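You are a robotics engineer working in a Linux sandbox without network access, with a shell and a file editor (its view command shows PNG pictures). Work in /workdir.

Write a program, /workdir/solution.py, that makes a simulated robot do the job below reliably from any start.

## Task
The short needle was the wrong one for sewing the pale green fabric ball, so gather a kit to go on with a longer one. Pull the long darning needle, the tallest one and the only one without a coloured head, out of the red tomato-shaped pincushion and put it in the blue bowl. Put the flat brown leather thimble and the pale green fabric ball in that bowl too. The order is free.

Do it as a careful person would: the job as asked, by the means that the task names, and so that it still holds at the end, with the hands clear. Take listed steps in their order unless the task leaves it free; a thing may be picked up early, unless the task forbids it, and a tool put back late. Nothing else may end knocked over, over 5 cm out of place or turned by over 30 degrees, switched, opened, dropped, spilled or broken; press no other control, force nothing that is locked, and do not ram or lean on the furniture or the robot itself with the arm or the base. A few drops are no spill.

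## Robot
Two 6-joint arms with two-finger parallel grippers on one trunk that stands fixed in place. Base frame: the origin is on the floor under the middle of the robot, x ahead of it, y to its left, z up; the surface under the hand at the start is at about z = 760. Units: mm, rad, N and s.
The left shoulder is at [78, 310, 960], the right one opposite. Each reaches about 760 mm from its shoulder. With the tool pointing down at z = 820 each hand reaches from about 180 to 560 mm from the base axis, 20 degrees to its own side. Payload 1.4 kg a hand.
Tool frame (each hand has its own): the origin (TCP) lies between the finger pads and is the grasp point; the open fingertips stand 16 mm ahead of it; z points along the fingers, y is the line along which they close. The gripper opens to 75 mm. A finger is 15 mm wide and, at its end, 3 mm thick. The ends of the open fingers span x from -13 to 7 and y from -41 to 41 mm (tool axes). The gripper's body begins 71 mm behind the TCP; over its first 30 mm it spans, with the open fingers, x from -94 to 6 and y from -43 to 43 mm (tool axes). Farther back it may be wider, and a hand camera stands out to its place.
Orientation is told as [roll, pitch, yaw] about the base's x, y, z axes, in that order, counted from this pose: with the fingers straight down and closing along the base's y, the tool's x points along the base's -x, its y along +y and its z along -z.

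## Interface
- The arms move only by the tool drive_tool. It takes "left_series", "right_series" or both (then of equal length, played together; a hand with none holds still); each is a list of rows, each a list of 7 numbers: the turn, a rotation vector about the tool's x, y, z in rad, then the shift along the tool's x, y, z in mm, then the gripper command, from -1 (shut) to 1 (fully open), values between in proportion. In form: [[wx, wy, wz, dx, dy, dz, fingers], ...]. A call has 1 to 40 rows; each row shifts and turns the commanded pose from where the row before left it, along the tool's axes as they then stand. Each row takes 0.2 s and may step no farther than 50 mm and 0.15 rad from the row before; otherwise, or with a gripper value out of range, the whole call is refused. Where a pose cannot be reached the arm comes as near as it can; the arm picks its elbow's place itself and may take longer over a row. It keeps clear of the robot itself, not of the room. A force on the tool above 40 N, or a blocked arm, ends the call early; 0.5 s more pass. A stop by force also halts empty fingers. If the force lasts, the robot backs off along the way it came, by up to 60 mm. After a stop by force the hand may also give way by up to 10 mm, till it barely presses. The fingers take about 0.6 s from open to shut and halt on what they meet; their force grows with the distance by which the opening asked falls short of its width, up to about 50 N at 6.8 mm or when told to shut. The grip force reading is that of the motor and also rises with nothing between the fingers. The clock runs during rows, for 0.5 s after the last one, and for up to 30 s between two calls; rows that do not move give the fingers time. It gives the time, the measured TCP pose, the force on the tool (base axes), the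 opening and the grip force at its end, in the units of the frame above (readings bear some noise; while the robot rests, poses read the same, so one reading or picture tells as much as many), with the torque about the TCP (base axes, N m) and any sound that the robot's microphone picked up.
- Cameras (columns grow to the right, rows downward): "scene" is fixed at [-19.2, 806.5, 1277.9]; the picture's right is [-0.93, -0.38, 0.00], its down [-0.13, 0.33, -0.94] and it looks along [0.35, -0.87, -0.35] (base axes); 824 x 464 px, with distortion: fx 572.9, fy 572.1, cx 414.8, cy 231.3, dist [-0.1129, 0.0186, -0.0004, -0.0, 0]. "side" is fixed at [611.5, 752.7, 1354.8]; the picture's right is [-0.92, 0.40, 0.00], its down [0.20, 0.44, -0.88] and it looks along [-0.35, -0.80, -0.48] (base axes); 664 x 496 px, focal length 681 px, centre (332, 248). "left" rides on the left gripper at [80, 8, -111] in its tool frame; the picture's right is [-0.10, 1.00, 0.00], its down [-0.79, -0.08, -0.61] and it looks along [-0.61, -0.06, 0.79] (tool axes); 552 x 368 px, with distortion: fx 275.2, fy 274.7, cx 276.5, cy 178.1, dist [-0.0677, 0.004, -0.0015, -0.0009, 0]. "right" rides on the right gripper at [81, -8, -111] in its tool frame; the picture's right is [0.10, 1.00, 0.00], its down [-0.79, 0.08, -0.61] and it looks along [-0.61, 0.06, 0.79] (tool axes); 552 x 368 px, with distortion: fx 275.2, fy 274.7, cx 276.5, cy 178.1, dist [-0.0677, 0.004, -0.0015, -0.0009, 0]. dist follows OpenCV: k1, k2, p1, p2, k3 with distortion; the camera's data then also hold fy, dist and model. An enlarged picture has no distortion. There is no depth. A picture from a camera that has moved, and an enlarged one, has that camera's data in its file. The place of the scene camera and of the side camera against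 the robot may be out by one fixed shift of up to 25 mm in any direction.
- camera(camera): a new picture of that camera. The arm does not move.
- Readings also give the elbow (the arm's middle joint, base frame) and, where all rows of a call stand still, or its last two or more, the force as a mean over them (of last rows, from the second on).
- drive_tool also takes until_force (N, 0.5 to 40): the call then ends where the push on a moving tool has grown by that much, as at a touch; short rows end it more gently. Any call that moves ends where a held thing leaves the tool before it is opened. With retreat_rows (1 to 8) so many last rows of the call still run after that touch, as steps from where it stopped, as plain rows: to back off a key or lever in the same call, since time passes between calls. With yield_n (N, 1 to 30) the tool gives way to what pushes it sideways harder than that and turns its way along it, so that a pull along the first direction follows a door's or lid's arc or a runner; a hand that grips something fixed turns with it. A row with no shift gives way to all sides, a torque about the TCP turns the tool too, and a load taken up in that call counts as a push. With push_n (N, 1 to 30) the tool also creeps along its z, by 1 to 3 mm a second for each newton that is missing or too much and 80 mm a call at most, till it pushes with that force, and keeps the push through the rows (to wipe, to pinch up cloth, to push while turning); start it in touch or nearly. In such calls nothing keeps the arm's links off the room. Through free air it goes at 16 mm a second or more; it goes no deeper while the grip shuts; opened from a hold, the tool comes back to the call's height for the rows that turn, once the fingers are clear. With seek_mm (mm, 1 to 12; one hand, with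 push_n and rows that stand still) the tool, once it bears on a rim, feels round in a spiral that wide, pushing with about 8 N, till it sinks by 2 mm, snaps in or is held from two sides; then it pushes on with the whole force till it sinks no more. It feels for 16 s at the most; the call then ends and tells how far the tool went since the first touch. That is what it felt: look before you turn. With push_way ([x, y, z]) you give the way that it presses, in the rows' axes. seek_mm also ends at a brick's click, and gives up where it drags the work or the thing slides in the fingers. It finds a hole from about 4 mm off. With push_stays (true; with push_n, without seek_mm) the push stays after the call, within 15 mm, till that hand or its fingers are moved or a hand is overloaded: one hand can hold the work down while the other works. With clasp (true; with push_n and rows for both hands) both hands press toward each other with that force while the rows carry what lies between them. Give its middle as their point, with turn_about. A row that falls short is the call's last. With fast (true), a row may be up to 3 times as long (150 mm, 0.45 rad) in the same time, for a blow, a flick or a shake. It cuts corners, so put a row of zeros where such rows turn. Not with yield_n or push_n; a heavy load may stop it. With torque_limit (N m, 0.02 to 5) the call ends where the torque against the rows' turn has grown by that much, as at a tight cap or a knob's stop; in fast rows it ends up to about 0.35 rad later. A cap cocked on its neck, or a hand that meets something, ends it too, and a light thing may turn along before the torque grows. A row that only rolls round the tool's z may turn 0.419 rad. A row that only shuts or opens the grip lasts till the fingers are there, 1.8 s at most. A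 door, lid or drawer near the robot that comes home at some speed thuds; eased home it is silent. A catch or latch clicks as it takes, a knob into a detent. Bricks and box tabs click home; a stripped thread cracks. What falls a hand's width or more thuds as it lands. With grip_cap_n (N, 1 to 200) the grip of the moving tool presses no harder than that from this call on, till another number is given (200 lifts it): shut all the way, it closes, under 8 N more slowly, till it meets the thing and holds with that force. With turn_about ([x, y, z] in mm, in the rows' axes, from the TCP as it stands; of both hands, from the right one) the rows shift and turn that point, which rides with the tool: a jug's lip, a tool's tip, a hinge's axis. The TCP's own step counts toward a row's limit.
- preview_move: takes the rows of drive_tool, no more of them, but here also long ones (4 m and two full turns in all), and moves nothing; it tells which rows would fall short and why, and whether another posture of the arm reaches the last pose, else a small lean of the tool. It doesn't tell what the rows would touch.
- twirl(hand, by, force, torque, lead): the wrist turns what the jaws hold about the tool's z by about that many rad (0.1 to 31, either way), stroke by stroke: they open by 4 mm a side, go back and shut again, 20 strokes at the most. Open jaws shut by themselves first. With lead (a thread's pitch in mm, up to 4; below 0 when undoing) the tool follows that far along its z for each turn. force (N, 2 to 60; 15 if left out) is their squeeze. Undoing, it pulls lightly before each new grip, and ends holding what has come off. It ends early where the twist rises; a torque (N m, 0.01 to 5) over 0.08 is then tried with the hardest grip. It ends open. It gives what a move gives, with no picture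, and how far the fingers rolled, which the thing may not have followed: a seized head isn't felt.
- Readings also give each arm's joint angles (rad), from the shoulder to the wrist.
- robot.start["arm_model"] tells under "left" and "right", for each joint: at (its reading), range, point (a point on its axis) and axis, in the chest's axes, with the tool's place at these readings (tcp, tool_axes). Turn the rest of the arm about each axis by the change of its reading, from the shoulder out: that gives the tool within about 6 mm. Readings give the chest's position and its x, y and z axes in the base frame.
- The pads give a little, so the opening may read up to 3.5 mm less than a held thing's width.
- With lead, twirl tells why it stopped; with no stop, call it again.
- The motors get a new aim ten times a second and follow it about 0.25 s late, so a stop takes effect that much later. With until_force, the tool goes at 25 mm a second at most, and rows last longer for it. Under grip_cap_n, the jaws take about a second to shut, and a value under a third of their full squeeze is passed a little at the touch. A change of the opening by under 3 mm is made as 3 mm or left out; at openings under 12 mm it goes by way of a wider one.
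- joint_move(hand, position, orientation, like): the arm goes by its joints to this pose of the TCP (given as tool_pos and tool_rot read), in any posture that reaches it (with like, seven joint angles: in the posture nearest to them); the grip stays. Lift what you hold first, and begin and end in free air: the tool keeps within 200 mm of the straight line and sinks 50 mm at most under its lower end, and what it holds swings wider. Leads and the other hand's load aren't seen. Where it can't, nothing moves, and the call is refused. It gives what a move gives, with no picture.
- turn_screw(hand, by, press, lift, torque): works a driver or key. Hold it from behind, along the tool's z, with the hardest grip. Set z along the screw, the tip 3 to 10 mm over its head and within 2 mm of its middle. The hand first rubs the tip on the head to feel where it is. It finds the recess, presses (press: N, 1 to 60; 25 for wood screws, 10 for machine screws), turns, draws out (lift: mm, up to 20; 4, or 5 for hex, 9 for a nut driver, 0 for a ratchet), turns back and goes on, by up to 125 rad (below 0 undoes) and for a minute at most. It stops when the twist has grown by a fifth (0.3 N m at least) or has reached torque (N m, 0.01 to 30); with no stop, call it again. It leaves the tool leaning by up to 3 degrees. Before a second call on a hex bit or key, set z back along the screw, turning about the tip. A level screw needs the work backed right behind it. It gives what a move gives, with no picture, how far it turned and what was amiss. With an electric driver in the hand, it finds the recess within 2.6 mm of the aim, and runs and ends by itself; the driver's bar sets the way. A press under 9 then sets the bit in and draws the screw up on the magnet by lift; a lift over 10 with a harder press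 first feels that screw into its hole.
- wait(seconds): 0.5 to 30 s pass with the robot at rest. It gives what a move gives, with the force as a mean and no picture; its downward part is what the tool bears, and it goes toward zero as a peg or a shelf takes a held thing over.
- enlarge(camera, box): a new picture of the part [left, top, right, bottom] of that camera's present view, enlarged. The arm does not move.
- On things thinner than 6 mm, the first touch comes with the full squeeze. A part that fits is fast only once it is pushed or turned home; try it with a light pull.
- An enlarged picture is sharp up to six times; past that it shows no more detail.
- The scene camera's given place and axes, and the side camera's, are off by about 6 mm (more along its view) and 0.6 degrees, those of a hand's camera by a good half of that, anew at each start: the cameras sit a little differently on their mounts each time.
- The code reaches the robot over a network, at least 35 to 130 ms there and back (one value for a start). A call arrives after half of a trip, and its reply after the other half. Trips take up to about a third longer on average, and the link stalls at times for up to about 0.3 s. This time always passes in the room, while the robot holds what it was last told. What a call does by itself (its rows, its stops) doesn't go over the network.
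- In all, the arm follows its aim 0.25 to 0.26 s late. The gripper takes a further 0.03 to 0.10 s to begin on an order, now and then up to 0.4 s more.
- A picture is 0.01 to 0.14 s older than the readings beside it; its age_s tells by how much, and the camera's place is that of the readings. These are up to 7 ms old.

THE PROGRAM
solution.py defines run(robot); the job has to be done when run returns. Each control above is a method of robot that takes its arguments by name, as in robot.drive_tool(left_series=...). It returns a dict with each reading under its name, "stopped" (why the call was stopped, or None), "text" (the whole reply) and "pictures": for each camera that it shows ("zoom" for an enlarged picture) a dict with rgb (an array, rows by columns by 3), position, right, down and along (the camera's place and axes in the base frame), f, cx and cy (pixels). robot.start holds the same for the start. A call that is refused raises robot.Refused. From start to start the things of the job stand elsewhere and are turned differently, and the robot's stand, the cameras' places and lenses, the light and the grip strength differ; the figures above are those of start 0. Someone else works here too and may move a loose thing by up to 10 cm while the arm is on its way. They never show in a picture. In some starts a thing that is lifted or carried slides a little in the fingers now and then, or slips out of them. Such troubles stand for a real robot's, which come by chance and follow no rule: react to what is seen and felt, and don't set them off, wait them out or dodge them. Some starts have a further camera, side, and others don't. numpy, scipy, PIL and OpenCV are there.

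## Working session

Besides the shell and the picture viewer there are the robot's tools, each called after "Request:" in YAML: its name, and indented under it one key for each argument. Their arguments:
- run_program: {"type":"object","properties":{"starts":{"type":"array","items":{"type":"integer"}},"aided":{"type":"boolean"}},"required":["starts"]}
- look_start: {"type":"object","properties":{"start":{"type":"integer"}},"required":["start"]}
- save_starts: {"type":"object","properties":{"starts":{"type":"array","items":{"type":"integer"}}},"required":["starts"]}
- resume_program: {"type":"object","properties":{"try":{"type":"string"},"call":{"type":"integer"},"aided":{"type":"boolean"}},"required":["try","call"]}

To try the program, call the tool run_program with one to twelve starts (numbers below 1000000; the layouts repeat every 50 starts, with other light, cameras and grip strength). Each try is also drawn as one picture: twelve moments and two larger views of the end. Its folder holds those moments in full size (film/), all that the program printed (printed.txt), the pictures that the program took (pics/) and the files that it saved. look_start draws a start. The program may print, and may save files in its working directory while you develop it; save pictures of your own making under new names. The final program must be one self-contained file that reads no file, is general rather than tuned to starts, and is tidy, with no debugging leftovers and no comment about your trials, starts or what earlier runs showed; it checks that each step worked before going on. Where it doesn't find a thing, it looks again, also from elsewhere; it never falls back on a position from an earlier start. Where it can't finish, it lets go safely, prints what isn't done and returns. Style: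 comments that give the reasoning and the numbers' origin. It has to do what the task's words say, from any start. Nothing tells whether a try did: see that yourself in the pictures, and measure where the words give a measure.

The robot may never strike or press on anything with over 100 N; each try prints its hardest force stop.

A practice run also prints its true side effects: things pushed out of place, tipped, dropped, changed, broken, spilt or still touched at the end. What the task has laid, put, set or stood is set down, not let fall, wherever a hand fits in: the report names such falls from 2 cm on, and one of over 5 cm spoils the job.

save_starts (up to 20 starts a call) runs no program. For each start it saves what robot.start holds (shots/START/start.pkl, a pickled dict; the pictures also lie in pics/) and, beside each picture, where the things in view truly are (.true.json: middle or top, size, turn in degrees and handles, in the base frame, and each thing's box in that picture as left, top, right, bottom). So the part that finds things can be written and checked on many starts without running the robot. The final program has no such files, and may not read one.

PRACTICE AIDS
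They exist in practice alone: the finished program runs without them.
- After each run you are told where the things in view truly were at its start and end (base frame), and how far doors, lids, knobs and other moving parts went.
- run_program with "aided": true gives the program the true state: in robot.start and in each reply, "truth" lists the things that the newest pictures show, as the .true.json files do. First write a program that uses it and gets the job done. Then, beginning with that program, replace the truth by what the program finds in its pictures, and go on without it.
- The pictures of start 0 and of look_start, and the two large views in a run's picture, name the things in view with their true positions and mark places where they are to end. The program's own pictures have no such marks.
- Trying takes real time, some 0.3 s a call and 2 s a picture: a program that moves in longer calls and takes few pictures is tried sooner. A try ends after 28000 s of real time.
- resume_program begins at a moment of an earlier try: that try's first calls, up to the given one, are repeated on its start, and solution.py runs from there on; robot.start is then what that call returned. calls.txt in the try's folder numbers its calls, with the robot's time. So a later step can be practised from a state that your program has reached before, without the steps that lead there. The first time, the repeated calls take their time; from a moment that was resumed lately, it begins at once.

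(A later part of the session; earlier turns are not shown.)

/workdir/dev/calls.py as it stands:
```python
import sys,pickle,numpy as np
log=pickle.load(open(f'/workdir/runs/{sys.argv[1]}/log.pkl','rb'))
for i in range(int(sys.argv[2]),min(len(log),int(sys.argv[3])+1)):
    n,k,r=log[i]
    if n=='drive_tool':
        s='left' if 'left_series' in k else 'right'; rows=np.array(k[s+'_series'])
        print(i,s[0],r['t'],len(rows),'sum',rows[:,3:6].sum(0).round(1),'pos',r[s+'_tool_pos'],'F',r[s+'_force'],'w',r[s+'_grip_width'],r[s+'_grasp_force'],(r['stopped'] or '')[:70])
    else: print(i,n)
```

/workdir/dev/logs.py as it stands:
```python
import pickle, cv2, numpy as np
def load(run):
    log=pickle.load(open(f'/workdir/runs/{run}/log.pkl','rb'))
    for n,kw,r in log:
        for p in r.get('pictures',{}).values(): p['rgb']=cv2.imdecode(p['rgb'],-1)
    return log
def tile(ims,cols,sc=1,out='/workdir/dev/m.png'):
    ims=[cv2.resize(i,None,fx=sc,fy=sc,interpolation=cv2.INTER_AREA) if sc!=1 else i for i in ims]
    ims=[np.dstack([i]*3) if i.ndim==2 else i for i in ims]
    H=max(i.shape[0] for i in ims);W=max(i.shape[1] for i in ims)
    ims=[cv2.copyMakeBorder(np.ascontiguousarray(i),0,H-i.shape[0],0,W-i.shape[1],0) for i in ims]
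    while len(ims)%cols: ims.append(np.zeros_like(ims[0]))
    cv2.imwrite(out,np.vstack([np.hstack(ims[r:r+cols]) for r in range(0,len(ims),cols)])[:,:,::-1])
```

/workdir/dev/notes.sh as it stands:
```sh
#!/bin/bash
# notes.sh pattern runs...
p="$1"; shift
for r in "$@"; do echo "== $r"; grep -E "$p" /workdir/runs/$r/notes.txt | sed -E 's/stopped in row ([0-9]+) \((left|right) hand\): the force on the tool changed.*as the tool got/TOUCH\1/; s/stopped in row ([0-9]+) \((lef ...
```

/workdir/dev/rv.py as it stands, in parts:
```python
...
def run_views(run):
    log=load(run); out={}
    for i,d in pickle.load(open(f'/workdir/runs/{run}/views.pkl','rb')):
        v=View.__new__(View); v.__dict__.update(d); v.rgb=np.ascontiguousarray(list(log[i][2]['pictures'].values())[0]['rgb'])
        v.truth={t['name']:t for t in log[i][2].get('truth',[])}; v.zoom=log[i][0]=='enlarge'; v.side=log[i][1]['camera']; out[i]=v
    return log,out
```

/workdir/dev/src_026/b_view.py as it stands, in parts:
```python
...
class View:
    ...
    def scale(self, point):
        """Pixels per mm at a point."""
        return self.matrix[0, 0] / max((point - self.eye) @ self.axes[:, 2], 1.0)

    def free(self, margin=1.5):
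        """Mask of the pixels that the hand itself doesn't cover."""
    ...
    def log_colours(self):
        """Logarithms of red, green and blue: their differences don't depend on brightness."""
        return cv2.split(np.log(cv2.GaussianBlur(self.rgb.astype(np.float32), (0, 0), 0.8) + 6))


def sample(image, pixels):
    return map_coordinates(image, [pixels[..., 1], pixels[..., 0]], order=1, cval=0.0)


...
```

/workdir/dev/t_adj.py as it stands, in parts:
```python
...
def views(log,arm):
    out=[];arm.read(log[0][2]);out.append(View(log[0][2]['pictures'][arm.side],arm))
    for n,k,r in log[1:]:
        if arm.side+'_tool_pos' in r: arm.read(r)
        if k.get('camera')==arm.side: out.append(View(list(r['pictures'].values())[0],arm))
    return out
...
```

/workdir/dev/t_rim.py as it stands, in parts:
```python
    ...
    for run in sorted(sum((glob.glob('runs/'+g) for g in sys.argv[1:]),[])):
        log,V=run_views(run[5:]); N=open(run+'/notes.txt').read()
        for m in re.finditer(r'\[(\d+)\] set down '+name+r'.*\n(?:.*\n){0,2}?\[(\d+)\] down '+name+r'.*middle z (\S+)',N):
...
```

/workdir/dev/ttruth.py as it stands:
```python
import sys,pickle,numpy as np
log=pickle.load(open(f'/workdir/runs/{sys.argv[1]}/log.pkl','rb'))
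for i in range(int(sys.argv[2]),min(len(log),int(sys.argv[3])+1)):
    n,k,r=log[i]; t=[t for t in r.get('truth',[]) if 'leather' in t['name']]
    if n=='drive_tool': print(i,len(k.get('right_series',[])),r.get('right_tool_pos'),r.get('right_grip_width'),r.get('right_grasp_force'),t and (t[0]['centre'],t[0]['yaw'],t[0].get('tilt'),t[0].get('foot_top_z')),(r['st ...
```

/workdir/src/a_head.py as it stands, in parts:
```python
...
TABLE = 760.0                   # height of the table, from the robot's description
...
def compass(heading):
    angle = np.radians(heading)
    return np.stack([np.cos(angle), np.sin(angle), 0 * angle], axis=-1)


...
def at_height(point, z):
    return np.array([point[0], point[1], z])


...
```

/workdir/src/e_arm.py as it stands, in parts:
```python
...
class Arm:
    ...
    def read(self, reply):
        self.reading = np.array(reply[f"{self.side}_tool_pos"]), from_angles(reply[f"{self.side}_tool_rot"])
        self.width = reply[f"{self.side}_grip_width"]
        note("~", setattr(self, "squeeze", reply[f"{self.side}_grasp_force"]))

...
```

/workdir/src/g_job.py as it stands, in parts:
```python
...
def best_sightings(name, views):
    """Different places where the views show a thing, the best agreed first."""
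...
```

```bash
cd /workdir && dev/notes.sh 'skew|offset|sight thimble|centre|touch|grip|step|!!|TROUBLE' 031_start58 | head -60; python3 dev/ttruth.py 031_start58 64 104
```

```text
== 031_start58
[10] skew left True [ 1.1 -0.9  1.5] 1.53
[10] offset [-2.9  4.1  5.4]
[22] skew left True [ 0.5 -0.1  1.4] 3.71
[60] skew right True [-1.   0.8 -1.8] 2.32
[60] offset [-0.5 -2.2 -2.9]
[63] sight thimble (([ 465.4 -177.2  766. ] 0.82 338.40 True))
[67] sight thimble (([ 462.9 -176.5  766. ] 0.72 339.39 True))
[70] sight thimble (([ 461.9 -176.   766. ] 0.49 339.11 True))
[70] centre thimble wander 0.11 roll -0.14 aside 0.22 along 1.16 45.60
[76] step 0.60 40.12
[77] touch thimble [-1.1  0.4 27.1]
[82] sight thimble (([ 454.8 -173.3  766. ] 0.49 340.47 True))
[85] sight thimble (([ 454.2 -172.8  766. ] 0.41 166.49 True))
[85] centre thimble wander 0.28 roll -0.33 aside 0.52 along 0.69 47.80
[91] step 4.00 6.12
[92] step 8.20 5.92
[93] step 2.10 11.82
[94] step 1.40 18.42
[95] touch thimble [2.5 2.4 3.1]
[96] grip thimble 0.00 35.50 [ 1.9  1.2 -2.2]
[97] TROUBLE thimble the fingers did not close on the thimble
[101] sight thimble (([ 452.  -176.9  766. ] 0.56 158.11 True))
[105] sight thimble (([ 456.4 -173.4  766. ] 0.51 166.89 True))
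[108] sight thimble (([ 451.3 -170.7  766. ] 0.35 165.47 True))
[108] centre thimble wander 0.55 roll -0.64 aside 1.02 along 5.77 49.00
[114] step 5.10 5.90
[115] step 7.50 6.40
[116] step 3.40 11.00
[117] step 1.50 17.50
[118] touch thimble [3.2 1.6 4.5]
[119] grip thimble 0.00 0.00 [ 2.5  0.5 -2.7]
[120] TROUBLE thimble the fingers did not close on the thimble
[124] sight thimble (([ 455.8 -176.7  766. ] 0.46 164.79 True))
[128] sight thimble (([ 454.6 -172.6  766. ] 0.42 165.92 True))
[131] sight thimble (([ 454.3 -172.1  766. ] 0.35 339.41 True))
[131] centre thimble wander 0.49 roll -0.56 aside 0.89 along 0.36 49.30
[137] step 4.90 6.10
[138] step 6.80 7.30
[139] step 8.70 6.60
[140] step 7.30 7.30
[141] step 1.50 13.80
[142] step 0.70 21.10
[143] touch thimble [ 3.3  1.7 -7.8]
[148] sight thimble (([ 454.8 -171.1  766. ] 0.52 340.49 True))
[151] sight thimble (([ 451.5 -171.4  766. ] 0.41 342.95 True))
[151] centre thimble wander -1.05 roll 1.33 aside -2.09 along 3.17 45.20
[154] step 5.20 5.00
[155] step 6.00 7.00
[156] step 7.60 7.40
[157] step 3.50 11.90
[158] step 0.50 19.40
[159] touch thimble [-0.4  0.2 -4. ]
[160] grip thimble 0.00 0.00 [-1.7  0.  -0.1]
[161] TROUBLE thimble the fingers did not close on the thimble
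[165] sight thimble (([ 457.6 -176.5  766. ] 0.66 339.02 True))
[169] sight thimble (([ 456.7 -174.   766. ] 0.56 339.42 True))
[172] sight thimble (([ 453.2 -173.2  766. ] 0.42 343.09 True))
[172] centre thimble wander -0.61 roll 0.71 aside -1.14 along 3.47 49.10
[175] step 5.80 5.50
64 11 [463.0, -176.2, 875.1] 75.0 0.1 ([462.0, -179.0, 766.0], -20.0, 0, [760.0, 773.0]) 
65 3 [466.2, -175.4, 854.0] 75.0 0.0 ([462.0, -179.0, 766.0], -20.0, 0, [760.0, 773.0]) 
68 6 [465.7, -174.9, 808.4] 46.0 0.1 ([462.0, -179.0, 766.0], -20.0, 0, [760.0, 773.0]) 
71 2 [465.1, -174.7, 807.5] 46.0 0.0 ([462.0, -179.0, 766.0], -20.0, 0, [760.0, 773.0]) 
72 4 [461.0, -175.2, 799.8] 46.0 0.0 ([462.0, -179.0, 766.0], -20.0, 0, [760.0, 773.0]) 
73 3 [460.2, -175.2, 798.5] 46.0 0.1 ([462.0, -179.0, 766.0], -20.0, 0, [760.0, 773.0]) 
74 3 [460.4, -175.5, 797.8] 45.8 0.1 ([462.0, -179.0, 766.0], -20.0, 0, [760.0, 773.0]) 
75 3 [460.4, -175.4, 797.5] 45.8 0.1 ([462.0, -179.0, 766.0], -20.0, 0, [760.0, 773.0]) 
76 3 [460.5, -175.0, 796.9] 45.8 0.1 ([462.0, -179.0, 766.0], -20.0, 0, [760.0, 773.0]) 
77 6 [461.0, -175.5, 800.8] 46.0 0.2 ([462.0, -179.0, 766.0], -20.0, 0, [760.0, 773.0]) 
78 6 [459.1, -174.8, 884.5] 46.0 0.2 ([462.0, -179.0, 766.0], -20.0, 0, [760.0, 773.0]) 
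79 3 [462.3, -176.0, 891.9] 75.0 0.1 ([462.0, -179.0, 766.0], -20.0, 0, [760.0, 773.0]) 
80 3 [464.7, -175.6, 872.2] 75.0 0.0 ([462.0, -179.0, 766.0], -20.0, 0, [760.0, 773.0]) 
83 6 [455.9, -172.6, 824.5] 46.0 0.0 ([462.0, -179.0, 766.0], -20.0, 0, [760.0, 773.0]) 
86 2 [455.5, -172.7, 824.1] 46.0 0.1 ([462.0, -179.0, 766.0], -20.0, 0, [760.0, 773.0]) 
87 4 [455.4, -171.5, 811.5] 46.0 0.1 ([462.0, -179.0, 766.0], -20.0, 0, [760.0, 773.0]) 
88 2 [452.8, -173.2, 807.6] 46.0 0.0 ([462.0, -179.0, 766.0], -20.0, 0, [760.0, 773.0]) 
89 2 [451.8, -173.1, 807.9] 46.0 0.0 ([462.0, -179.0, 766.0], -20.0, 0, [760.0, 773.0]) 
90 2 [454.5, -171.8, 809.4] 46.0 0.0 ([462.0, -179.0, 766.0], -20.0, 0, [760.0, 773.0]) 
91 3 [457.3, -171.4, 805.4] 46.0 0.2 ([462.0, -179.0, 766.0], -20.0, 0, [760.0, 773.0]) 
92 3 [458.2, -170.9, 797.2] 46.0 0.0 ([462.0, -179.0, 766.0], -20.0, 0, [760.0, 773.0]) 
93 3 [457.9, -171.0, 795.1] 46.0 0.0 ([462.0, -179.0, 766.0], -20.0, 0, [760.0, 773.0]) 
94 3 [457.2, -170.5, 793.7] 46.0 0.1 ([462.0, -179.0, 766.0], -20.0, 0, [760.0, 773.0]) 
95 3 [456.5, -170.1, 794.8] 46.0 0.0 ([462.0, -179.0, 766.0], -20.0, 0, [760.0, 773.0]) 
96 4 [455.9, -171.3, 792.6] 0.0 35.5 ([462.0, -179.0, 766.0], -20.0, 0, [760.0, 773.0]) 
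97 4 [454.0, -172.0, 793.2] 46.2 0.1 ([462.0, -179.0, 766.0], -20.0, 0, [760.0, 773.0]) 
98 6 [453.0, -172.1, 885.5] 46.2 0.0 ([462.0, -179.0, 766.0], -20.0, 0, [760.0, 773.0]) 
99 10 [436.0, -180.8, 905.6] 75.0 0.0 ([462.0, -179.0, 766.0], -20.0, 0, [760.0, 773.0]) 
102 11 [451.2, -175.9, 896.8] 75.0 0.1 ([462.0, -179.0, 766.0], -20.0, 0, [760.0, 773.0]) 
103 3 [453.0, -175.0, 876.3] 75.0 0.2 ([462.0, -179.0, 766.0], -20.0, 0, [760.0, 773.0]) 
```

```bash
cd /workdir && python3 dev/calls.py 031_start58 68 96 | cut -c1-220; ls runs/031_start58 runs/031_start58/film | head -40; python3 - <<'E'
import pickle
log=pickle.load(open('runs/031_start58/log.pkl','rb'))
for i in (75,76,94): print(log[i][2]['text'][:900]); print()
E
```

```text
68 r 104.0 6 sum [ 2.8 -1.3 47. ] pos [465.7, -174.9, 808.4] F [0.1, 0.0, 0.8] w 46.0 0.1 
69 wait
70 camera
71 r 106.4 2 sum [-0.   0.2  0. ] pos [465.1, -174.7, 807.5] F [0.1, -0.4, 1.8] w 46.0 0.0 
72 r 107.8 4 sum [ 2.5 -2.5 15.8] pos [461.0, -175.2, 799.8] F [1.0, -0.5, 5.9] w 46.0 0.0 
73 r 109.0 3 sum [-1.2 -0.4  8.1] pos [460.2, -175.2, 798.5] F [-0.6, -0.6, 7.1] w 46.0 0.1 
74 r 110.3 3 sum [-2.  -0.1  6.8] pos [460.4, -175.5, 797.8] F [-6.1, -0.6, 9.3] w 45.8 0.1 
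75 r 111.5 3 sum [-1.7  0.1  6.1] pos [460.4, -175.4, 797.5] F [-8.1, -1.5, 11.6] w 45.8 0.1 
76 r 112.7 3 sum [ 0.  -0.1  8. ] pos [460.5, -175.0, 796.9] F [-9.2, -2.8, 14.9] w 45.8 0.1 
77 r 114.5 6 sum [ -0.2   0.7 -36.1] pos [461.0, -175.5, 800.8] F [-7.1, -1.7, 1.9] w 46.0 0.2 
78 r 116.5 6 sum [  3.2   4.1 -97.7] pos [459.1, -174.8, 884.5] F [7.4, 1.7, -0.5] w 46.0 0.2 
79 r 117.8 3 sum [-1.2 -0.1  0. ] pos [462.3, -176.0, 891.9] F [-4.6, -0.3, -1.0] w 75.0 0.1 
80 r 119.0 3 sum [ 0.2 -0.4 24. ] pos [464.7, -175.6, 872.2] F [-3.6, -1.3, 0.9] w 75.0 0.0 
81 wait
82 camera
83 r 122.2 6 sum [ 9.1 -0.2 46.9] pos [455.9, -172.6, 824.5] F [2.1, -0.8, 1.3] w 46.0 0.0 
84 wait
85 camera
86 r 124.6 2 sum [-0.   0.5  0. ] pos [455.5, -172.7, 824.1] F [-2.2, -1.5, 0.2] w 46.0 0.1 
87 r 126.0 4 sum [ 1.6 -0.4 14.4] pos [455.4, -171.5, 811.5] F [-1.6, -1.6, 1.5] w 46.0 0.1 
88 r 127.0 2 sum [ 1.1 -1.4  1.8] pos [452.8, -173.2, 807.6] F [-0.1, -0.4, 0.7] w 46.0 0.0 
89 r 128.1 2 sum [-0.9  1.  -2.1] pos [451.8, -173.1, 807.9] F [-4.6, -1.9, 1.3] w 46.0 0.0 
90 r 129.1 2 sum [-1.9  1.2 -1.7] pos [454.5, -171.8, 809.4] F [-9.3, -2.9, 1.0] w 46.0 0.0 
91 r 130.3 3 sum [ 0.1 -0.1  8. ] pos [457.3, -171.4, 805.4] F [-4.1, -0.6, 1.4] w 46.0 0.2 
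92 r 131.6 3 sum [ 0.1 -0.1  8. ] pos [458.2, -170.9, 797.2] F [-0.2, -0.5, 2.0] w 46.0 0.0 
93 r 132.8 3 sum [ 0.1 -0.1  8. ] pos [457.9, -171.0, 795.1] F [-1.7, -0.2, 4.5] w 46.0 0.0 
94 r 134.0 3 sum [ 0.1 -0.1  8. ] pos [457.2, -170.5, 793.7] F [-0.5, -0.3, 5.7] w 46.0 0.1 
95 r 135.2 3 sum [ -0.1   0.2 -14.4] pos [456.5, -170.1, 794.8] F [-2.8, -1.5, 0.6] w 46.0 0.0 
96 r 139.1 4 sum [0. 0. 0.] pos [455.9, -171.3, 792.6] F [-3.2, -1.5, 0.6] w 0.0 35.5 
runs/031_start58:
calls.txt
film
film.png
log.pkl
notes.txt
pics
printed.txt
solution.py
views.pkl

runs/031_start58/film:
00_0s.png
01_24s.png
02_68s.png
03_95s.png
04_119s.png
05_168s.png
06_209s.png
07_291s.png
08_360s.png
09_444s.png
10_609s.png
11_641s.png
t: 111.5
left_tool_pos: [269.6, 398.2, 991.5]
left_tool_rot: [-0.014, -0.009, -0.025]
left_force: [-1.2, -1.6, -1.5]
left_ft_torque: [-0.02, -0.03, 0.04]
left_grip_width: 74.6
left_grasp_force: 0.1
left_joint angles: [-0.375, -0.003, 0.0, 1.782, 1.361, 1.555, -0.4]
left_elbow: [77.9, 306.9, 1223.9]
right_tool_pos: [460.4, -175.4, 797.5]
right_tool_rot: [0.033, 0.002, -0.361]
right_force: [-8.1, -1.5, 11.6]
right_ft_torque: [0.12, -0.64, -0.04]
right_grip_width: 45.8
right_grasp_force: 0.1
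right_joint angles: [0.232, 0.846, 0.0, 1.361, 0.916, 1.543, 0.593]
right_elbow: [271.9, -250.0, 1135.1]
right joints allow a turn about the tool's z of: [1.396, -2.793]
chest position: [-0.4, -0.0, 960.0]
chest axes: [[1.0, 0.0, 0.0003], [0.0, 1.0, 0.0], [-0.0003, 0.0, 1.0]]

t: 112.7
left_tool_pos: [269.6, 398.2, 991.5]
left_tool_rot: [-0.014, -0.009, -0.025]
left_force: [-1.6, -1.7, -0.8]
left_ft_torque: [-0.06, -0.05, 0.02]
left_grip_width: 74.6
left_grasp_force: 0.1
left_joint angles: [-0.375, -0.003, 0.0, 1.782, 1.361, 1.555, -0.4]
left_elbow: [77.9, 306.9, 1223.9]
right_tool_pos: [460.5, -175.0, 796.9]
right_tool_rot: [0.037, 0.003, -0.36]
right_force: [-9.2, -2.8, 14.9]
right_ft_torque: [0.22, -0.75, -0.04]
right_grip_width: 45.8
right_grasp_force: 0.1
right_joint angles: [0.23, 0.848, 0.0, 1.36, 0.915, 1.538, 0.592]
right_elbow: [271.9, -250.0, 1135.1]
right joints allow a turn about the tool's z of: [1.396, -2.793]
chest position: [-0.4, -0.0, 960.0]
chest axes: [[1.0, 0.0, 0.0004], [0.0, 1.0, 0.0], [-0.0004, 0.0, 1.0]]

t: 134.0
left_tool_pos: [269.8, 398.5, 991.7]
left_tool_rot: [-0.014, -0.009, -0.023]
left_force: [-0.5, -0.8, -1.0]
left_ft_torque: [-0.01, -0.04, 0.04]
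left_grip_width: 74.6
left_grasp_force: 0.0
left_joint angles: [-0.377, -0.003, 0.0, 1.78, 1.363, 1.555, -0.4]
left_elbow: [77.9, 306.9, 1223.9]
right_tool_pos: [457.2, -170.5, 793.7]
right_tool_rot: [0.028, -0.016, -0.277]
right_force: [-0.5, -0.3, 5.7]
right_ft_torque: [0.05, -0.24, -0.02]
right_grip_width: 46.0
right_grasp_force: 0.1
right_joint angles: [0.255, 0.843, 0.0, 1.381, 0.89, 1.553, 0.532]
right_elbow: [270.1, -245.0, 1136.0]
right joints allow a turn about the tool's z of: [1.396, -2.618]
chest position: [-0.2, -0.0, 960.0]
chest axes: [[1.0, 0.0, 0.0001], [0.0, 1.0, 0.0], [-0.0001, 0.0, 1.0]]
```

View /workdir/runs/031_start58/film.png

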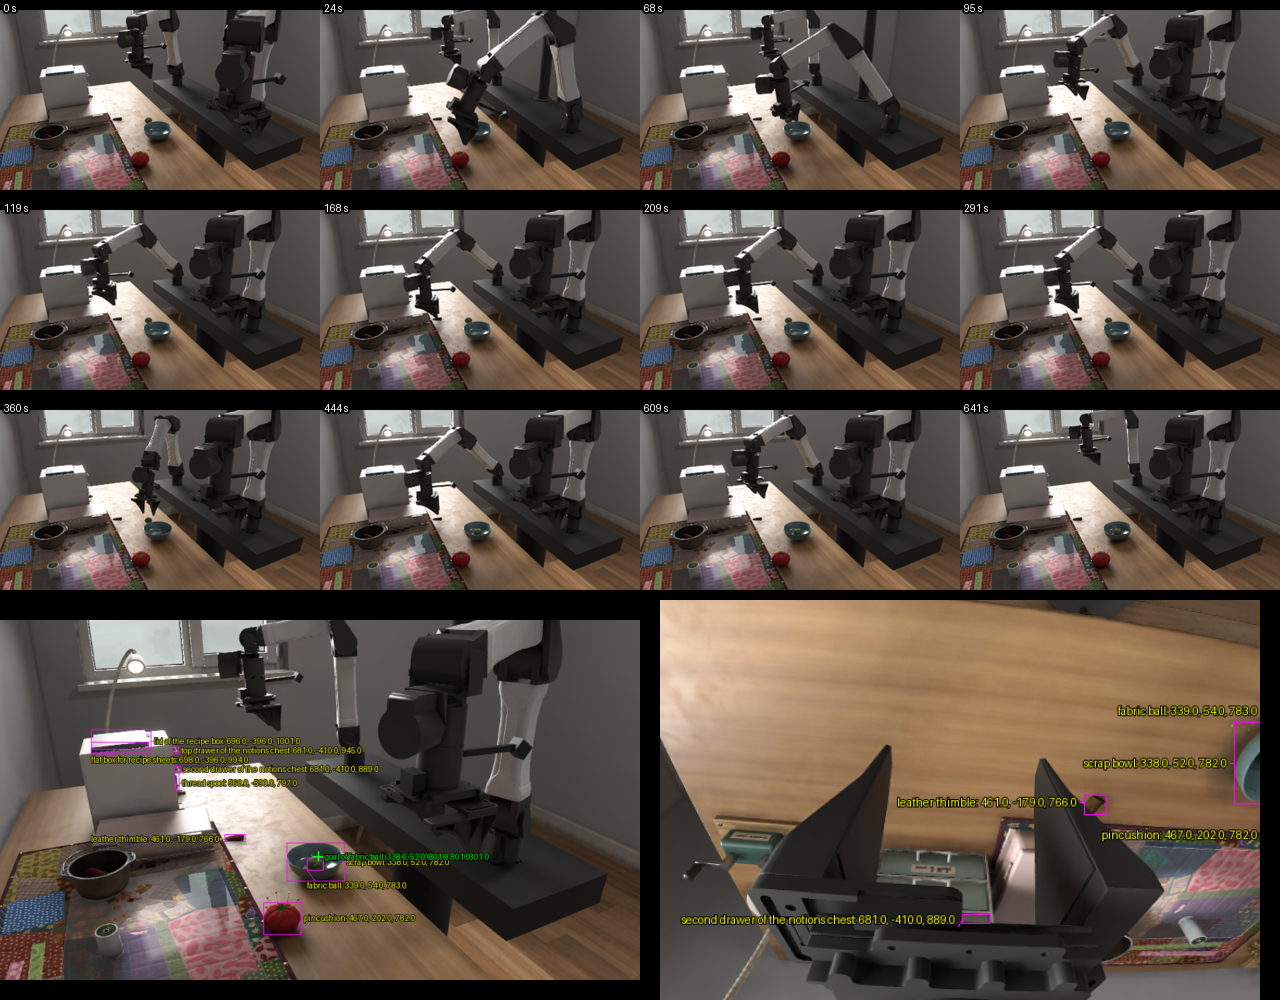

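```bash
cd /workdir && python3 - <<'E'
import pickle
log=pickle.load(open('runs/031_start58/log.pkl','rb'))
seen={}
for n,k,r in log:
    for t in r.get('truth',[]):
        seen.setdefault(t['name'],t)
for n,t in seen.items():
    if 'pin' in n or 'bead' in n: continue
    print(n,{k:v for k,v in t.items() if k not in('name','box','boxes')})
E
cat dev/pics.py; python3 dev/pics.py 2 1.2 031_start58:63,67,70,85
```

```text
long darning needle {'centre': [483.0, 219.0, 811.0], 'size': [60.0, 1.0, 1.0], 'yaw': -124.0, 'tilt': 70, 'foot_top_z': [783.0, 840.0]}
scrap bowl {'centre': [338.0, 52.0, 782.0], 'size': [124.0, 121.0, 43.0], 'yaw': -6.0, 'tilt': 0, 'foot_top_z': [760.0, 803.0]}
leather thimble {'centre': [462.0, -179.0, 766.0], 'size': [46.0, 25.0, 12.0], 'yaw': -20.0, 'tilt': 0, 'foot_top_z': [760.0, 773.0]}
fabric ball {'centre': [330.0, -80.0, 775.0], 'size': [34.0, 36.0, 30.0], 'yaw': -90.0, 'tilt': 0, 'foot_top_z': [760.0, 790.0]}
sewing box lid {'centre': [642.0, -231.0, 813.0], 'handles': [[558.0, -150.0, 815.0]], 'moves': 'turns', 'axis': [1.0, -0.01, 0.0], 'pivot': [641.0, -308.0, 807.0], 'now': -0.0, 'shut_open': [0.0, 93.0]}
sewing box {'centre': [642.0, -231.0, 785.0], 'size': [169.0, 270.0, 43.0], 'yaw': -91.0, 'tilt': 0, 'foot_top_z': [764.0, 807.0]}
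stray fabric scrap {'centre': [634.0, 41.0, 766.0], 'corners': [[640.0, 43.0, 766.0], [628.0, 55.0, 766.0], [627.0, 33.0, 766.0], [639.0, 32.0, 766.0]], 'top_z': 766.0, 'own_corners': [[628.0, 55.0, 766.0], [627.0, 33.0, 766.0], [639.0, 32.0, 766.0], [640.0, 43.0, 766.0]], 'lies_open': 1.0}
thread spool {'centre': [568.0, -590.0, 797.0], 'size': [38.0, 37.0, 50.0], 'yaw': -90.0, 'tilt': 0, 'foot_top_z': [772.0, 822.0]}
top drawer of the notions chest {'centre': [681.0, -410.0, 945.0], 'handles': [[557.0, -410.0, 949.0]], 'moves': 'slides', 'axis': [-1.0, 0.0, 0.0], 'now': 0.0, 'shut_open': [0.0, 140.0]}
second drawer of the notions chest {'centre': [681.0, -410.0, 889.0], 'handles': [[557.0, -410.0, 893.0]], 'moves': 'slides', 'axis': [-1.0, 0.0, 0.0], 'now': 0.0, 'shut_open': [0.0, 140.0]}
lid of the recipe box {'centre': [696.0, -396.0, 1001.0], 'handles': [[625.0, -396.0, 1001.0]], 'moves': 'turns', 'axis': [0.0, 1.0, 0.0], 'pivot': [765.0, -396.0, 1000.0], 'now': -0.0, 'shut_open': [0.0, 110.0]}
flat box for recipe sheets {'centre': [698.0, -396.0, 994.0], 'size': [148.0, 135.0, 12.0], 'yaw': -90.0, 'tilt': 0, 'foot_top_z': [988.0, 1000.0]}
third drawer of the notions chest {'centre': [681.0, -410.0, 833.0], 'handles': [[557.0, -410.0, 837.0]], 'moves': 'slides', 'axis': [-1.0, 0.0, 0.0], 'now': 0.0, 'shut_open': [0.0, 140.0]}
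notions chest {'centre': [685.0, -410.0, 874.0], 'size': [180.0, 220.0, 228.0], 'yaw': -90.0, 'tilt': 0, 'foot_top_z': [760.0, 988.0]}
frosted craft mat {'centre': [685.0, 150.0, 765.0], 'size': [457.0, 305.0, 2.0], 'yaw': -90.0, 'tilt': 0, 'foot_top_z': [764.0, 766.0]}
fabric scrap {'centre': [695.0, -24.0, 766.0], 'corners': [[709.0, -20.0, 766.0], [686.0, -19.0, 767.0], [684.0, -28.0, 766.0], [703.0, -29.0, 766.0]], 'top_z': 767.0, 'own_corners': [[686.0, -19.0, 767.0], [684.0, -28.0, 766.0], [703.0, -29.0, 766.0], [709.0, -20.0, 766.0]], 'lies_open': 1.0}
thread end {'centre': [741.0, 147.0, 768.0], 'corners': [[743.0, 124.0, 766.0], [738.0, 166.0, 777.0], [738.0, 166.0, 777.0], [743.0, 124.0, 766.0]], 'top_z': 777.0}
threaded needle {'centre': [329.0, -88.0, 781.0], 'size': [44.0, 1.0, 1.0], 'yaw': 83.0, 'tilt': 5, 'foot_top_z': [779.0, 784.0]}
small thread reel {'centre': [620.0, -460.0, 898.0], 'size': [27.0, 26.0, 34.0], 'yaw': -10.0, 'tilt': 0, 'foot_top_z': [881.0, 915.0]}
bail of the small aluminium pot {'centre': [775.0, -106.0, 828.0], 'handles': [[778.0, -133.0, 828.0]], 'moves': 'turns', 'axis': [-1.0, -0.09, 0.0], 'pivot': [770.0, -47.0, 825.0], 'now': -0.0, 'shut_open': [0.0, 165.0]}
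bottom drawer of the notions chest {'centre': [681.0, -410.0, 777.0], 'handles': [[557.0, -410.0, 781.0]], 'moves': 'slides', 'axis': [-1.0, 0.0, 0.0], 'now': 0.0, 'shut_open': [0.0, 140.0]}
import sys; sys.path.insert(0,'dev')
from logs import *
# pics.py cols scale run:i,j,k run:all ...
ims=[]
for a in sys.argv[3:]:
    run,w=a.split(':'); log=load(run)
    want=None if w=='all' else range(*map(int,w.split('-'))) if '-' in w else [int(x) for x in w.split(',')]
    for i,(n,k,r) in enumerate(log):
        if i and r['pictures'] and (want is None or i in want):
            im=np.ascontiguousarray(list(r['pictures'].values())[0]['rgb']); cv2.putText(im,run.split('start')[1]+':'+str(i),(5,360),0,0.9,(255,255,0),2); ims.append(im)
tile(ims,int(sys.argv[1]),float(sys.argv[2]))
```

View /workdir/dev/m.png

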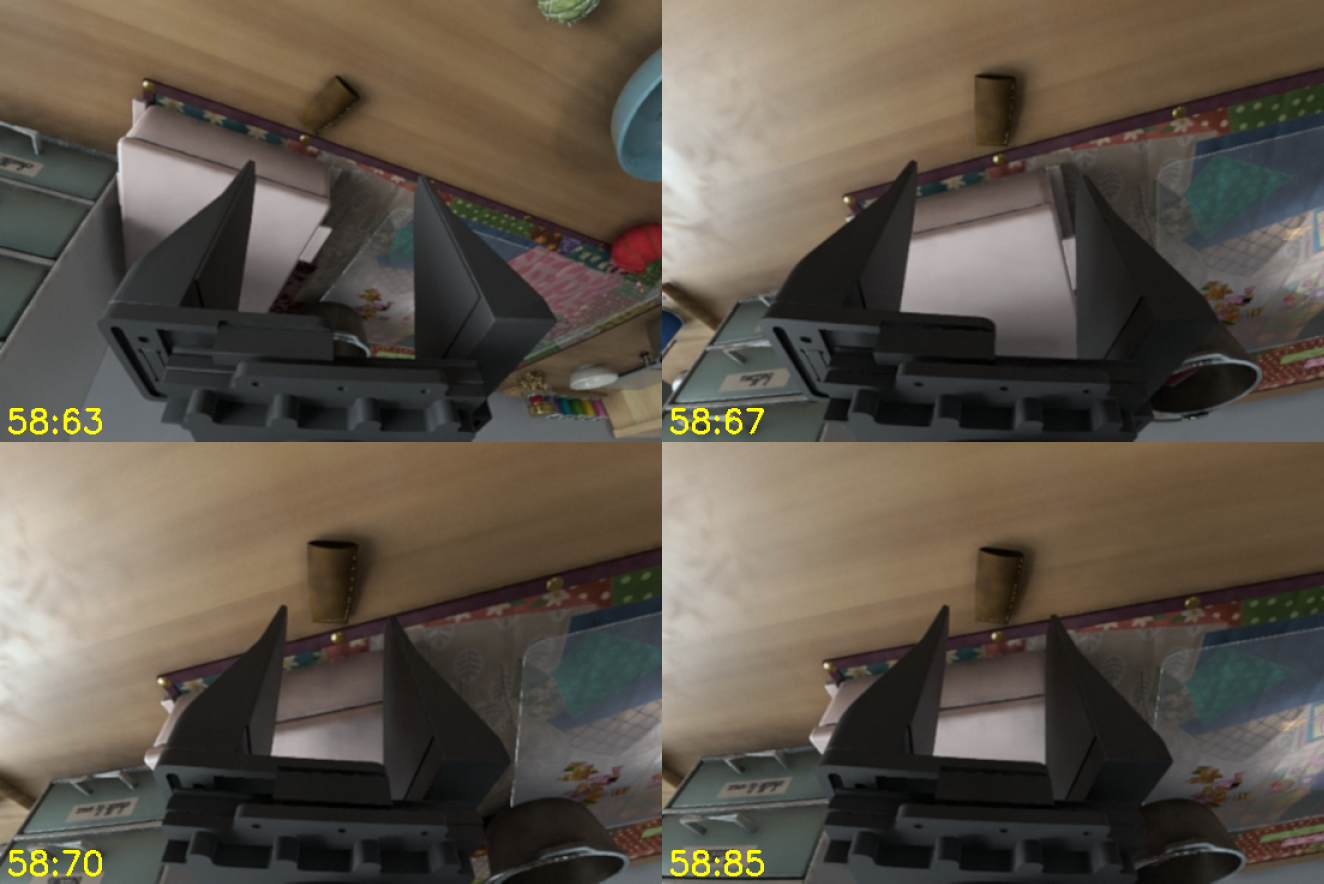

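```bash
cd /workdir && cat dev/logs.py dev/rv.py; ls shots | tr '\n' ' '; python3 - <<'E'
import pickle,glob,numpy as np
rows={}
for run in sorted(glob.glob('runs/*')):
    s=int(run.split('start')[1])%50
    if s in rows: continue
    try: log=pickle.load(open(run+'/log.pkl','rb'))
    except Exception: continue
    seen={}
    for n,k,r in log:
        for t in r.get('truth',[]): seen.setdefault(t['name'],t)
    if not all(n in seen for n in('fabric ball','leather thimble','scrap bowl','pincushion')): continue
    B=np.array(seen['pincushion']['centre'])-[140,280,0]
    rows[s]=(B[:2],(seen['leather thimble']['centre']-B)[:2],seen['leather thimble']['yaw'],(seen['scrap bowl']['centre']-B)[:2],(seen['fabric ball']['centre']-B)[:2], (np.array(seen['sewing box']['centre'])-B)[:2] if 'sewing box' in seen else None)
for s in sorted(rows): print(s,*rows[s])
E
```

```text
import pickle, cv2, numpy as np
def load(run):
    log=pickle.load(open(f'/workdir/runs/{run}/log.pkl','rb'))
    for n,kw,r in log:
        for p in r.get('pictures',{}).values(): p['rgb']=cv2.imdecode(p['rgb'],-1)
    return log
def tile(ims,cols,sc=1,out='/workdir/dev/m.png'):
    ims=[cv2.resize(i,None,fx=sc,fy=sc,interpolation=cv2.INTER_AREA) if sc!=1 else i for i in ims]
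    ims=[np.dstack([i]*3) if i.ndim==2 else i for i in ims]
    H=max(i.shape[0] for i in ims);W=max(i.shape[1] for i in ims)
    ims=[cv2.copyMakeBorder(np.ascontiguousarray(i),0,H-i.shape[0],0,W-i.shape[1],0) for i in ims]
    while len(ims)%cols: ims.append(np.zeros_like(ims[0]))
    cv2.imwrite(out,np.vstack([np.hstack(ims[r:r+cols]) for r in range(0,len(ims),cols)])[:,:,::-1])
import sys,glob,time; sys.path.insert(0,'/workdir/dev')
from logs import *
for f in sorted(glob.glob('/workdir/src/[a-z]_*.py')): exec(compile(open(f).read(),f,'exec'))
def note(*a): pass
np.set_printoptions(suppress=True,precision=1,linewidth=200)
def run_views(run):
    log=load(run); out={}
    for i,d in pickle.load(open(f'/workdir/runs/{run}/views.pkl','rb')):
        v=View.__new__(View); v.__dict__.update(d); v.rgb=np.ascontiguousarray(list(log[i][2]['pictures'].values())[0]['rgb'])
        v.truth={t['name']:t for t in log[i][2].get('truth',[])}; v.zoom=log[i][0]=='enlarge'; v.side=log[i][1]['camera']; out[i]=v
    return log,out
0 1 10 11 12 13 14 15 16 17 18 19 2 20 21 22 23 24 25 26 27 28 29 3 4 5 6 7 8 9 Traceback (most recent call last):
  File "<stdin>", line 10, in <module>
AttributeError: 'str' object has no attribute 'get'
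```

```bash
cd /workdir && cat > dev/layouts.py <<'E'
import pickle,glob,numpy as np
def layouts():
    rows={}
    for run in sorted(glob.glob('/workdir/runs/*'))[::-1]:
        s=int(run.split('start')[1])%50
        if s in rows: continue
        try:
            log=pickle.load(open(run+'/log.pkl','rb'))
            seen={}
            for n,k,r in log:
                for t in r.get('truth',[]): seen.setdefault(t['name'],t)
        except Exception: continue
        if all(n in seen for n in('fabric ball','leather thimble','scrap bowl','pincushion')): rows[s]=seen
    return rows
if __name__=='__main__':
    for s,seen in sorted(layouts().items()):
        B=np.array(seen['pincushion']['centre'])-[140,280,0]
        print(s,B[:2],(seen['leather thimble']['centre']-B)[:2],seen['leather thimble']['yaw'],(seen['scrap bowl']['centre']-B)[:2],(seen['fabric ball']['centre']-B)[:2], (np.array(seen['sewing box']['centre'])-B)[:2] if 'sewing box' in seen else None)
E
python3 dev/layouts.py
```

```text
0 [ 330. -130.] [ 82. -39.] -18.0 [  5. 123.] [0. 0.] [ 312. -151.]
1 [430. -80.] [ -8. -55.] 132.0 [  2. 156.] [0. 0.] [ 312. -151.]
2 [430. -80.] [  60. -148.] -144.0 [-27. 174.] [0. 0.] [ 312. -151.]
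3 [ 430. -130.] [  24. -127.] 66.0 [-21. 144.] [0. 0.] [ 312. -151.]
4 [ 430. -130.] [121. -54.] -97.0 [ 58. 124.] [0. 0.] [ 312. -151.]
5 [ 430. -130.] [138.   2.] -1.0 [  9. 214.] [0. 0.] [ 312. -151.]
6 [380. -80.] [114. -47.] -56.0 [-59. 142.] [0. 0.] [ 312. -151.]
7 [ 380. -180.] [ 71. -31.] -135.0 [-21. 160.] [0. 0.] [ 312. -151.]
8 [330. -80.] [132. -99.] -20.0 [  8. 132.] [0. 0.] [ 312. -151.]
9 [380. -80.] [65.  0.] 73.0 [-13. 143.] [0. 0.] [ 312. -151.]
10 [ 430. -130.] [113. -12.] -88.0 [ -3. 128.] [0. 0.] [ 312. -151.]
11 [ 430. -180.] [ 80. -56.] 96.0 [ 16. 200.] [0. 0.] [ 312. -151.]
12 [ 430. -130.] [  79. -163.] -79.0 [ 99. 134.] [0. 0.] [ 312. -151.]
13 [ 380. -130.] [79. 20.] -2.0 [ 13. 158.] [0. 0.] [ 312. -151.]
14 [ 380. -180.] [115. -69.] 113.0 [-46. 159.] [0. 0.] [ 312. -151.]
15 [ 430. -180.] [  6. -71.] -115.0 [-53. 160.] [0. 0.] [ 312. -151.]
16 [ 380. -130.] [-11. -74.] 172.0 [ 63. 130.] [0. 0.] [ 312. -151.]
17 [ 380. -130.] [85. -7.] -145.0 [ 59. 129.] [0. 0.] [ 312. -151.]
18 [330. -80.] [100. -75.] -93.0 [ -3. 213.] [0. 0.] [ 312. -151.]
19 [ 380. -130.] [-12. -95.] 113.0 [ 57. 114.] [0. 0.] [ 312. -151.]
20 [ 380. -130.] [  63. -101.] -128.0 [-16. 162.] [0. 0.] [ 312. -151.]
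21 [ 380. -180.] [  70. -134.] 60.0 [-21. 150.] [0. 0.] [ 312. -151.]
22 [ 430. -130.] [108. -79.] 175.0 [ 28. 117.] [0. 0.] [ 312. -151.]
23 [380. -80.] [  30. -114.] 59.0 [-54. 138.] [0. 0.] [ 312. -151.]
24 [ 330. -180.] [   7. -109.] -66.0 [109. 114.] [0. 0.] [ 312. -151.]
25 [ 380. -130.] [36. 55.] -173.0 [ 13. 205.] [0. 0.] [ 312. -151.]
26 [430. -80.] [101.  20.] -171.0 [ 97. 138.] [0. 0.] [ 312. -151.]
27 [330. -80.] [103.  -4.] -78.0 [ 94. 130.] [0. 0.] [ 312. -151.]
28 [ 380. -180.] [ 83. -91.] -178.0 [ 28. 130.] [0. 0.] [ 312. -151.]
29 [330. -80.] [ 74. -38.] -40.0 [-22. 193.] [0. 0.] [ 312. -151.]
```

```bash
cd /workdir && cat > dev/t_open.py <<'E'
from rv import *
import re
def edges_near(view, thing, reach=70):
    brightness = view.log_colours()[1]
    slope = np.hypot(*np.gradient(cv2.GaussianBlur(brightness,(0,0),1.0))) * view.scale(thing.place)
    along, across = np.meshgrid(np.r_[-reach:-33, 34:reach+1], np.arange(-30, 31, 3))
    pixels = view.pixels(at_height(thing.place, TABLE) + along[..., None] * compass(thing.heading) + across[..., None] * compass(thing.heading + 90))
    shown = sample(view.free(margin=5).astype(np.float32), pixels) > 0.9
    s = sample(slope, pixels[shown])
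    return shown.mean(), np.percentile(s, [90, 98, 99.5])
seen=set()
for run in sorted(sum((glob.glob('/workdir/runs/'+g) for g in sys.argv[1:]),[]))[::-1]:
    name=run.split('/')[-1]
    try: log,views=run_views(name)
    except Exception: continue
    st=int(name.split('start')[1])
    if st in seen: continue
    seen.add(st)
    N=open(run+'/notes.txt').read()
    T={}
    for n,k,r in log:
        for t in r.get('truth',[]): T.setdefault(t['name'],t)
    B=np.array(T['pincushion']['centre'])-[140,280,0]; t=T['leather thimble']; c=np.array(t['centre'])-B
    far=c[0]+70*abs(np.cos(np.radians(t['yaw'])))+30*abs(np.sin(np.radians(t['yaw'])))
    out=[]
    for m in list(re.finditer(r'\[(\d+)\] sight thimble',N))[:2]:
        v=views[int(m.group(1))]; s=best_sightings('thimble',[v])
        if not s: continue
        sh,p=edges_near(v,s[0]); out.append('%.2f: '%sh+' '.join('%.3f'%x for x in p))
    others=min(np.linalg.norm(np.array(T[n]['centre'][:2])-t['centre'][:2])-r for n,r in (('fabric ball',17),('scrap bowl',61)))
    print(st,'over hem by %4.0f'%(far-160),'other %3.0f'%others,' | '.join(out))
E
python3 dev/t_open.py '018*' '021*' '027*' '028*' '030*' '031*' | sort -k5 -n
```

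```text
19 over hem by -117 other  79 1.00: 0.016 0.022 0.030 | 0.71: 0.018 0.257 0.324
51 over hem by  -99 other  39 1.00: 0.018 0.038 0.056 | 1.00: 0.019 0.042 0.072
16 over hem by  -98 other  58 0.87: 0.014 0.018 0.020 | 0.69: 0.017 0.142 0.266
15 over hem by  -97 other  54 1.00: 0.030 0.104 0.155 | 0.64: 0.039 0.111 0.172
24 over hem by  -97 other  92 1.00: 0.017 0.045 0.092 | 0.59: 0.016 0.030 0.056
53 over hem by  -80 other 112 1.00: 0.012 0.015 0.018 | 0.98: 0.013 0.018 0.021
23 over hem by  -68 other 101 0.92: 0.014 0.018 0.023 | 0.56: 0.018 0.025 0.037
25 over hem by  -51 other  49 0.99: 0.038 0.071 0.111 | 0.93: 0.031 0.066 0.081
59 over hem by  -46 other  48 0.97: 0.013 0.021 0.028 | 0.95: 0.015 0.022 0.030
9 over hem by  -46 other  48 0.99: 0.017 0.026 0.040 | 0.94: 0.018 0.026 0.045
61 over hem by  -43 other  81 1.00: 0.015 0.021 0.023 | 0.99: 0.014 0.021 0.025
12 over hem by  -38 other 164 1.00: 0.016 0.030 0.038 | 0.61: 0.019 0.045 0.076
62 over hem by  -38 other 164 1.00: 0.018 0.029 0.058 | 0.96: 0.018 0.036 0.069
20 over hem by  -30 other 102 0.98: 0.019 0.034 0.057 | 0.82: 0.022 0.063 0.086
21 over hem by  -29 other 134 1.00: 0.014 0.021 0.026 | 0.86: 0.016 0.023 0.034
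18 over hem by  -26 other 108 1.00: 0.020 0.045 0.076 | 0.65: 0.028 0.057 0.071
2 over hem by  -26 other 143 1.00: 0.021 0.052 0.085 | 0.98: 0.021 0.042 0.064
57 over hem by  -18 other  60 0.95: 0.018 0.032 0.046 | 0.92: 0.018 0.032 0.041
7 over hem by  -18 other  60 0.98: 0.018 0.034 0.056 | 0.90: 0.021 0.040 0.056
60 over hem by  -15 other  97 1.00: 0.021 0.066 0.155 | 0.94: 0.017 0.040 0.059
27 over hem by  -13 other  73 1.00: 0.024 0.061 0.083 | 1.00: 0.024 0.049 0.071
29 over hem by  -13 other  66 1.00: 0.026 0.067 0.121 | 0.88: 0.019 0.029 0.032
28 over hem by   -6 other 106 0.78: 0.025 0.039 0.068 | 0.88: 0.024 0.038 0.043
50 over hem by   -2 other  74 0.92: 0.018 0.031 0.036 | 0.89: 0.017 0.030 0.038
54 over hem by   -1 other 116 1.00: 0.027 0.082 0.114 | 0.98: 0.017 0.059 0.214
17 over hem by   -0 other  68 0.98: 0.020 0.051 0.082 | 0.59: 0.033 0.129 0.202
14 over hem by   10 other 117 1.00: 0.026 0.159 0.256 | 0.61: 0.055 0.324 0.505
26 over hem by   15 other  57 1.00: 0.135 0.230 0.247 | 0.50: 0.255 0.377 0.398
56 over hem by   18 other 106 1.00: 0.036 0.165 0.245 | 1.00: 0.041 0.214 0.283
22 over hem by   20 other 117 0.88: 0.147 0.225 0.245 | 0.59: 0.241 0.331 0.372
58 over hem by   48 other 148 1.00: 0.120 0.219 0.269 | 0.89: 0.134 0.258 0.326
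55 over hem by   49 other 121 1.00: 0.085 0.184 0.240 | 0.54: 0.120 0.173 0.219
```

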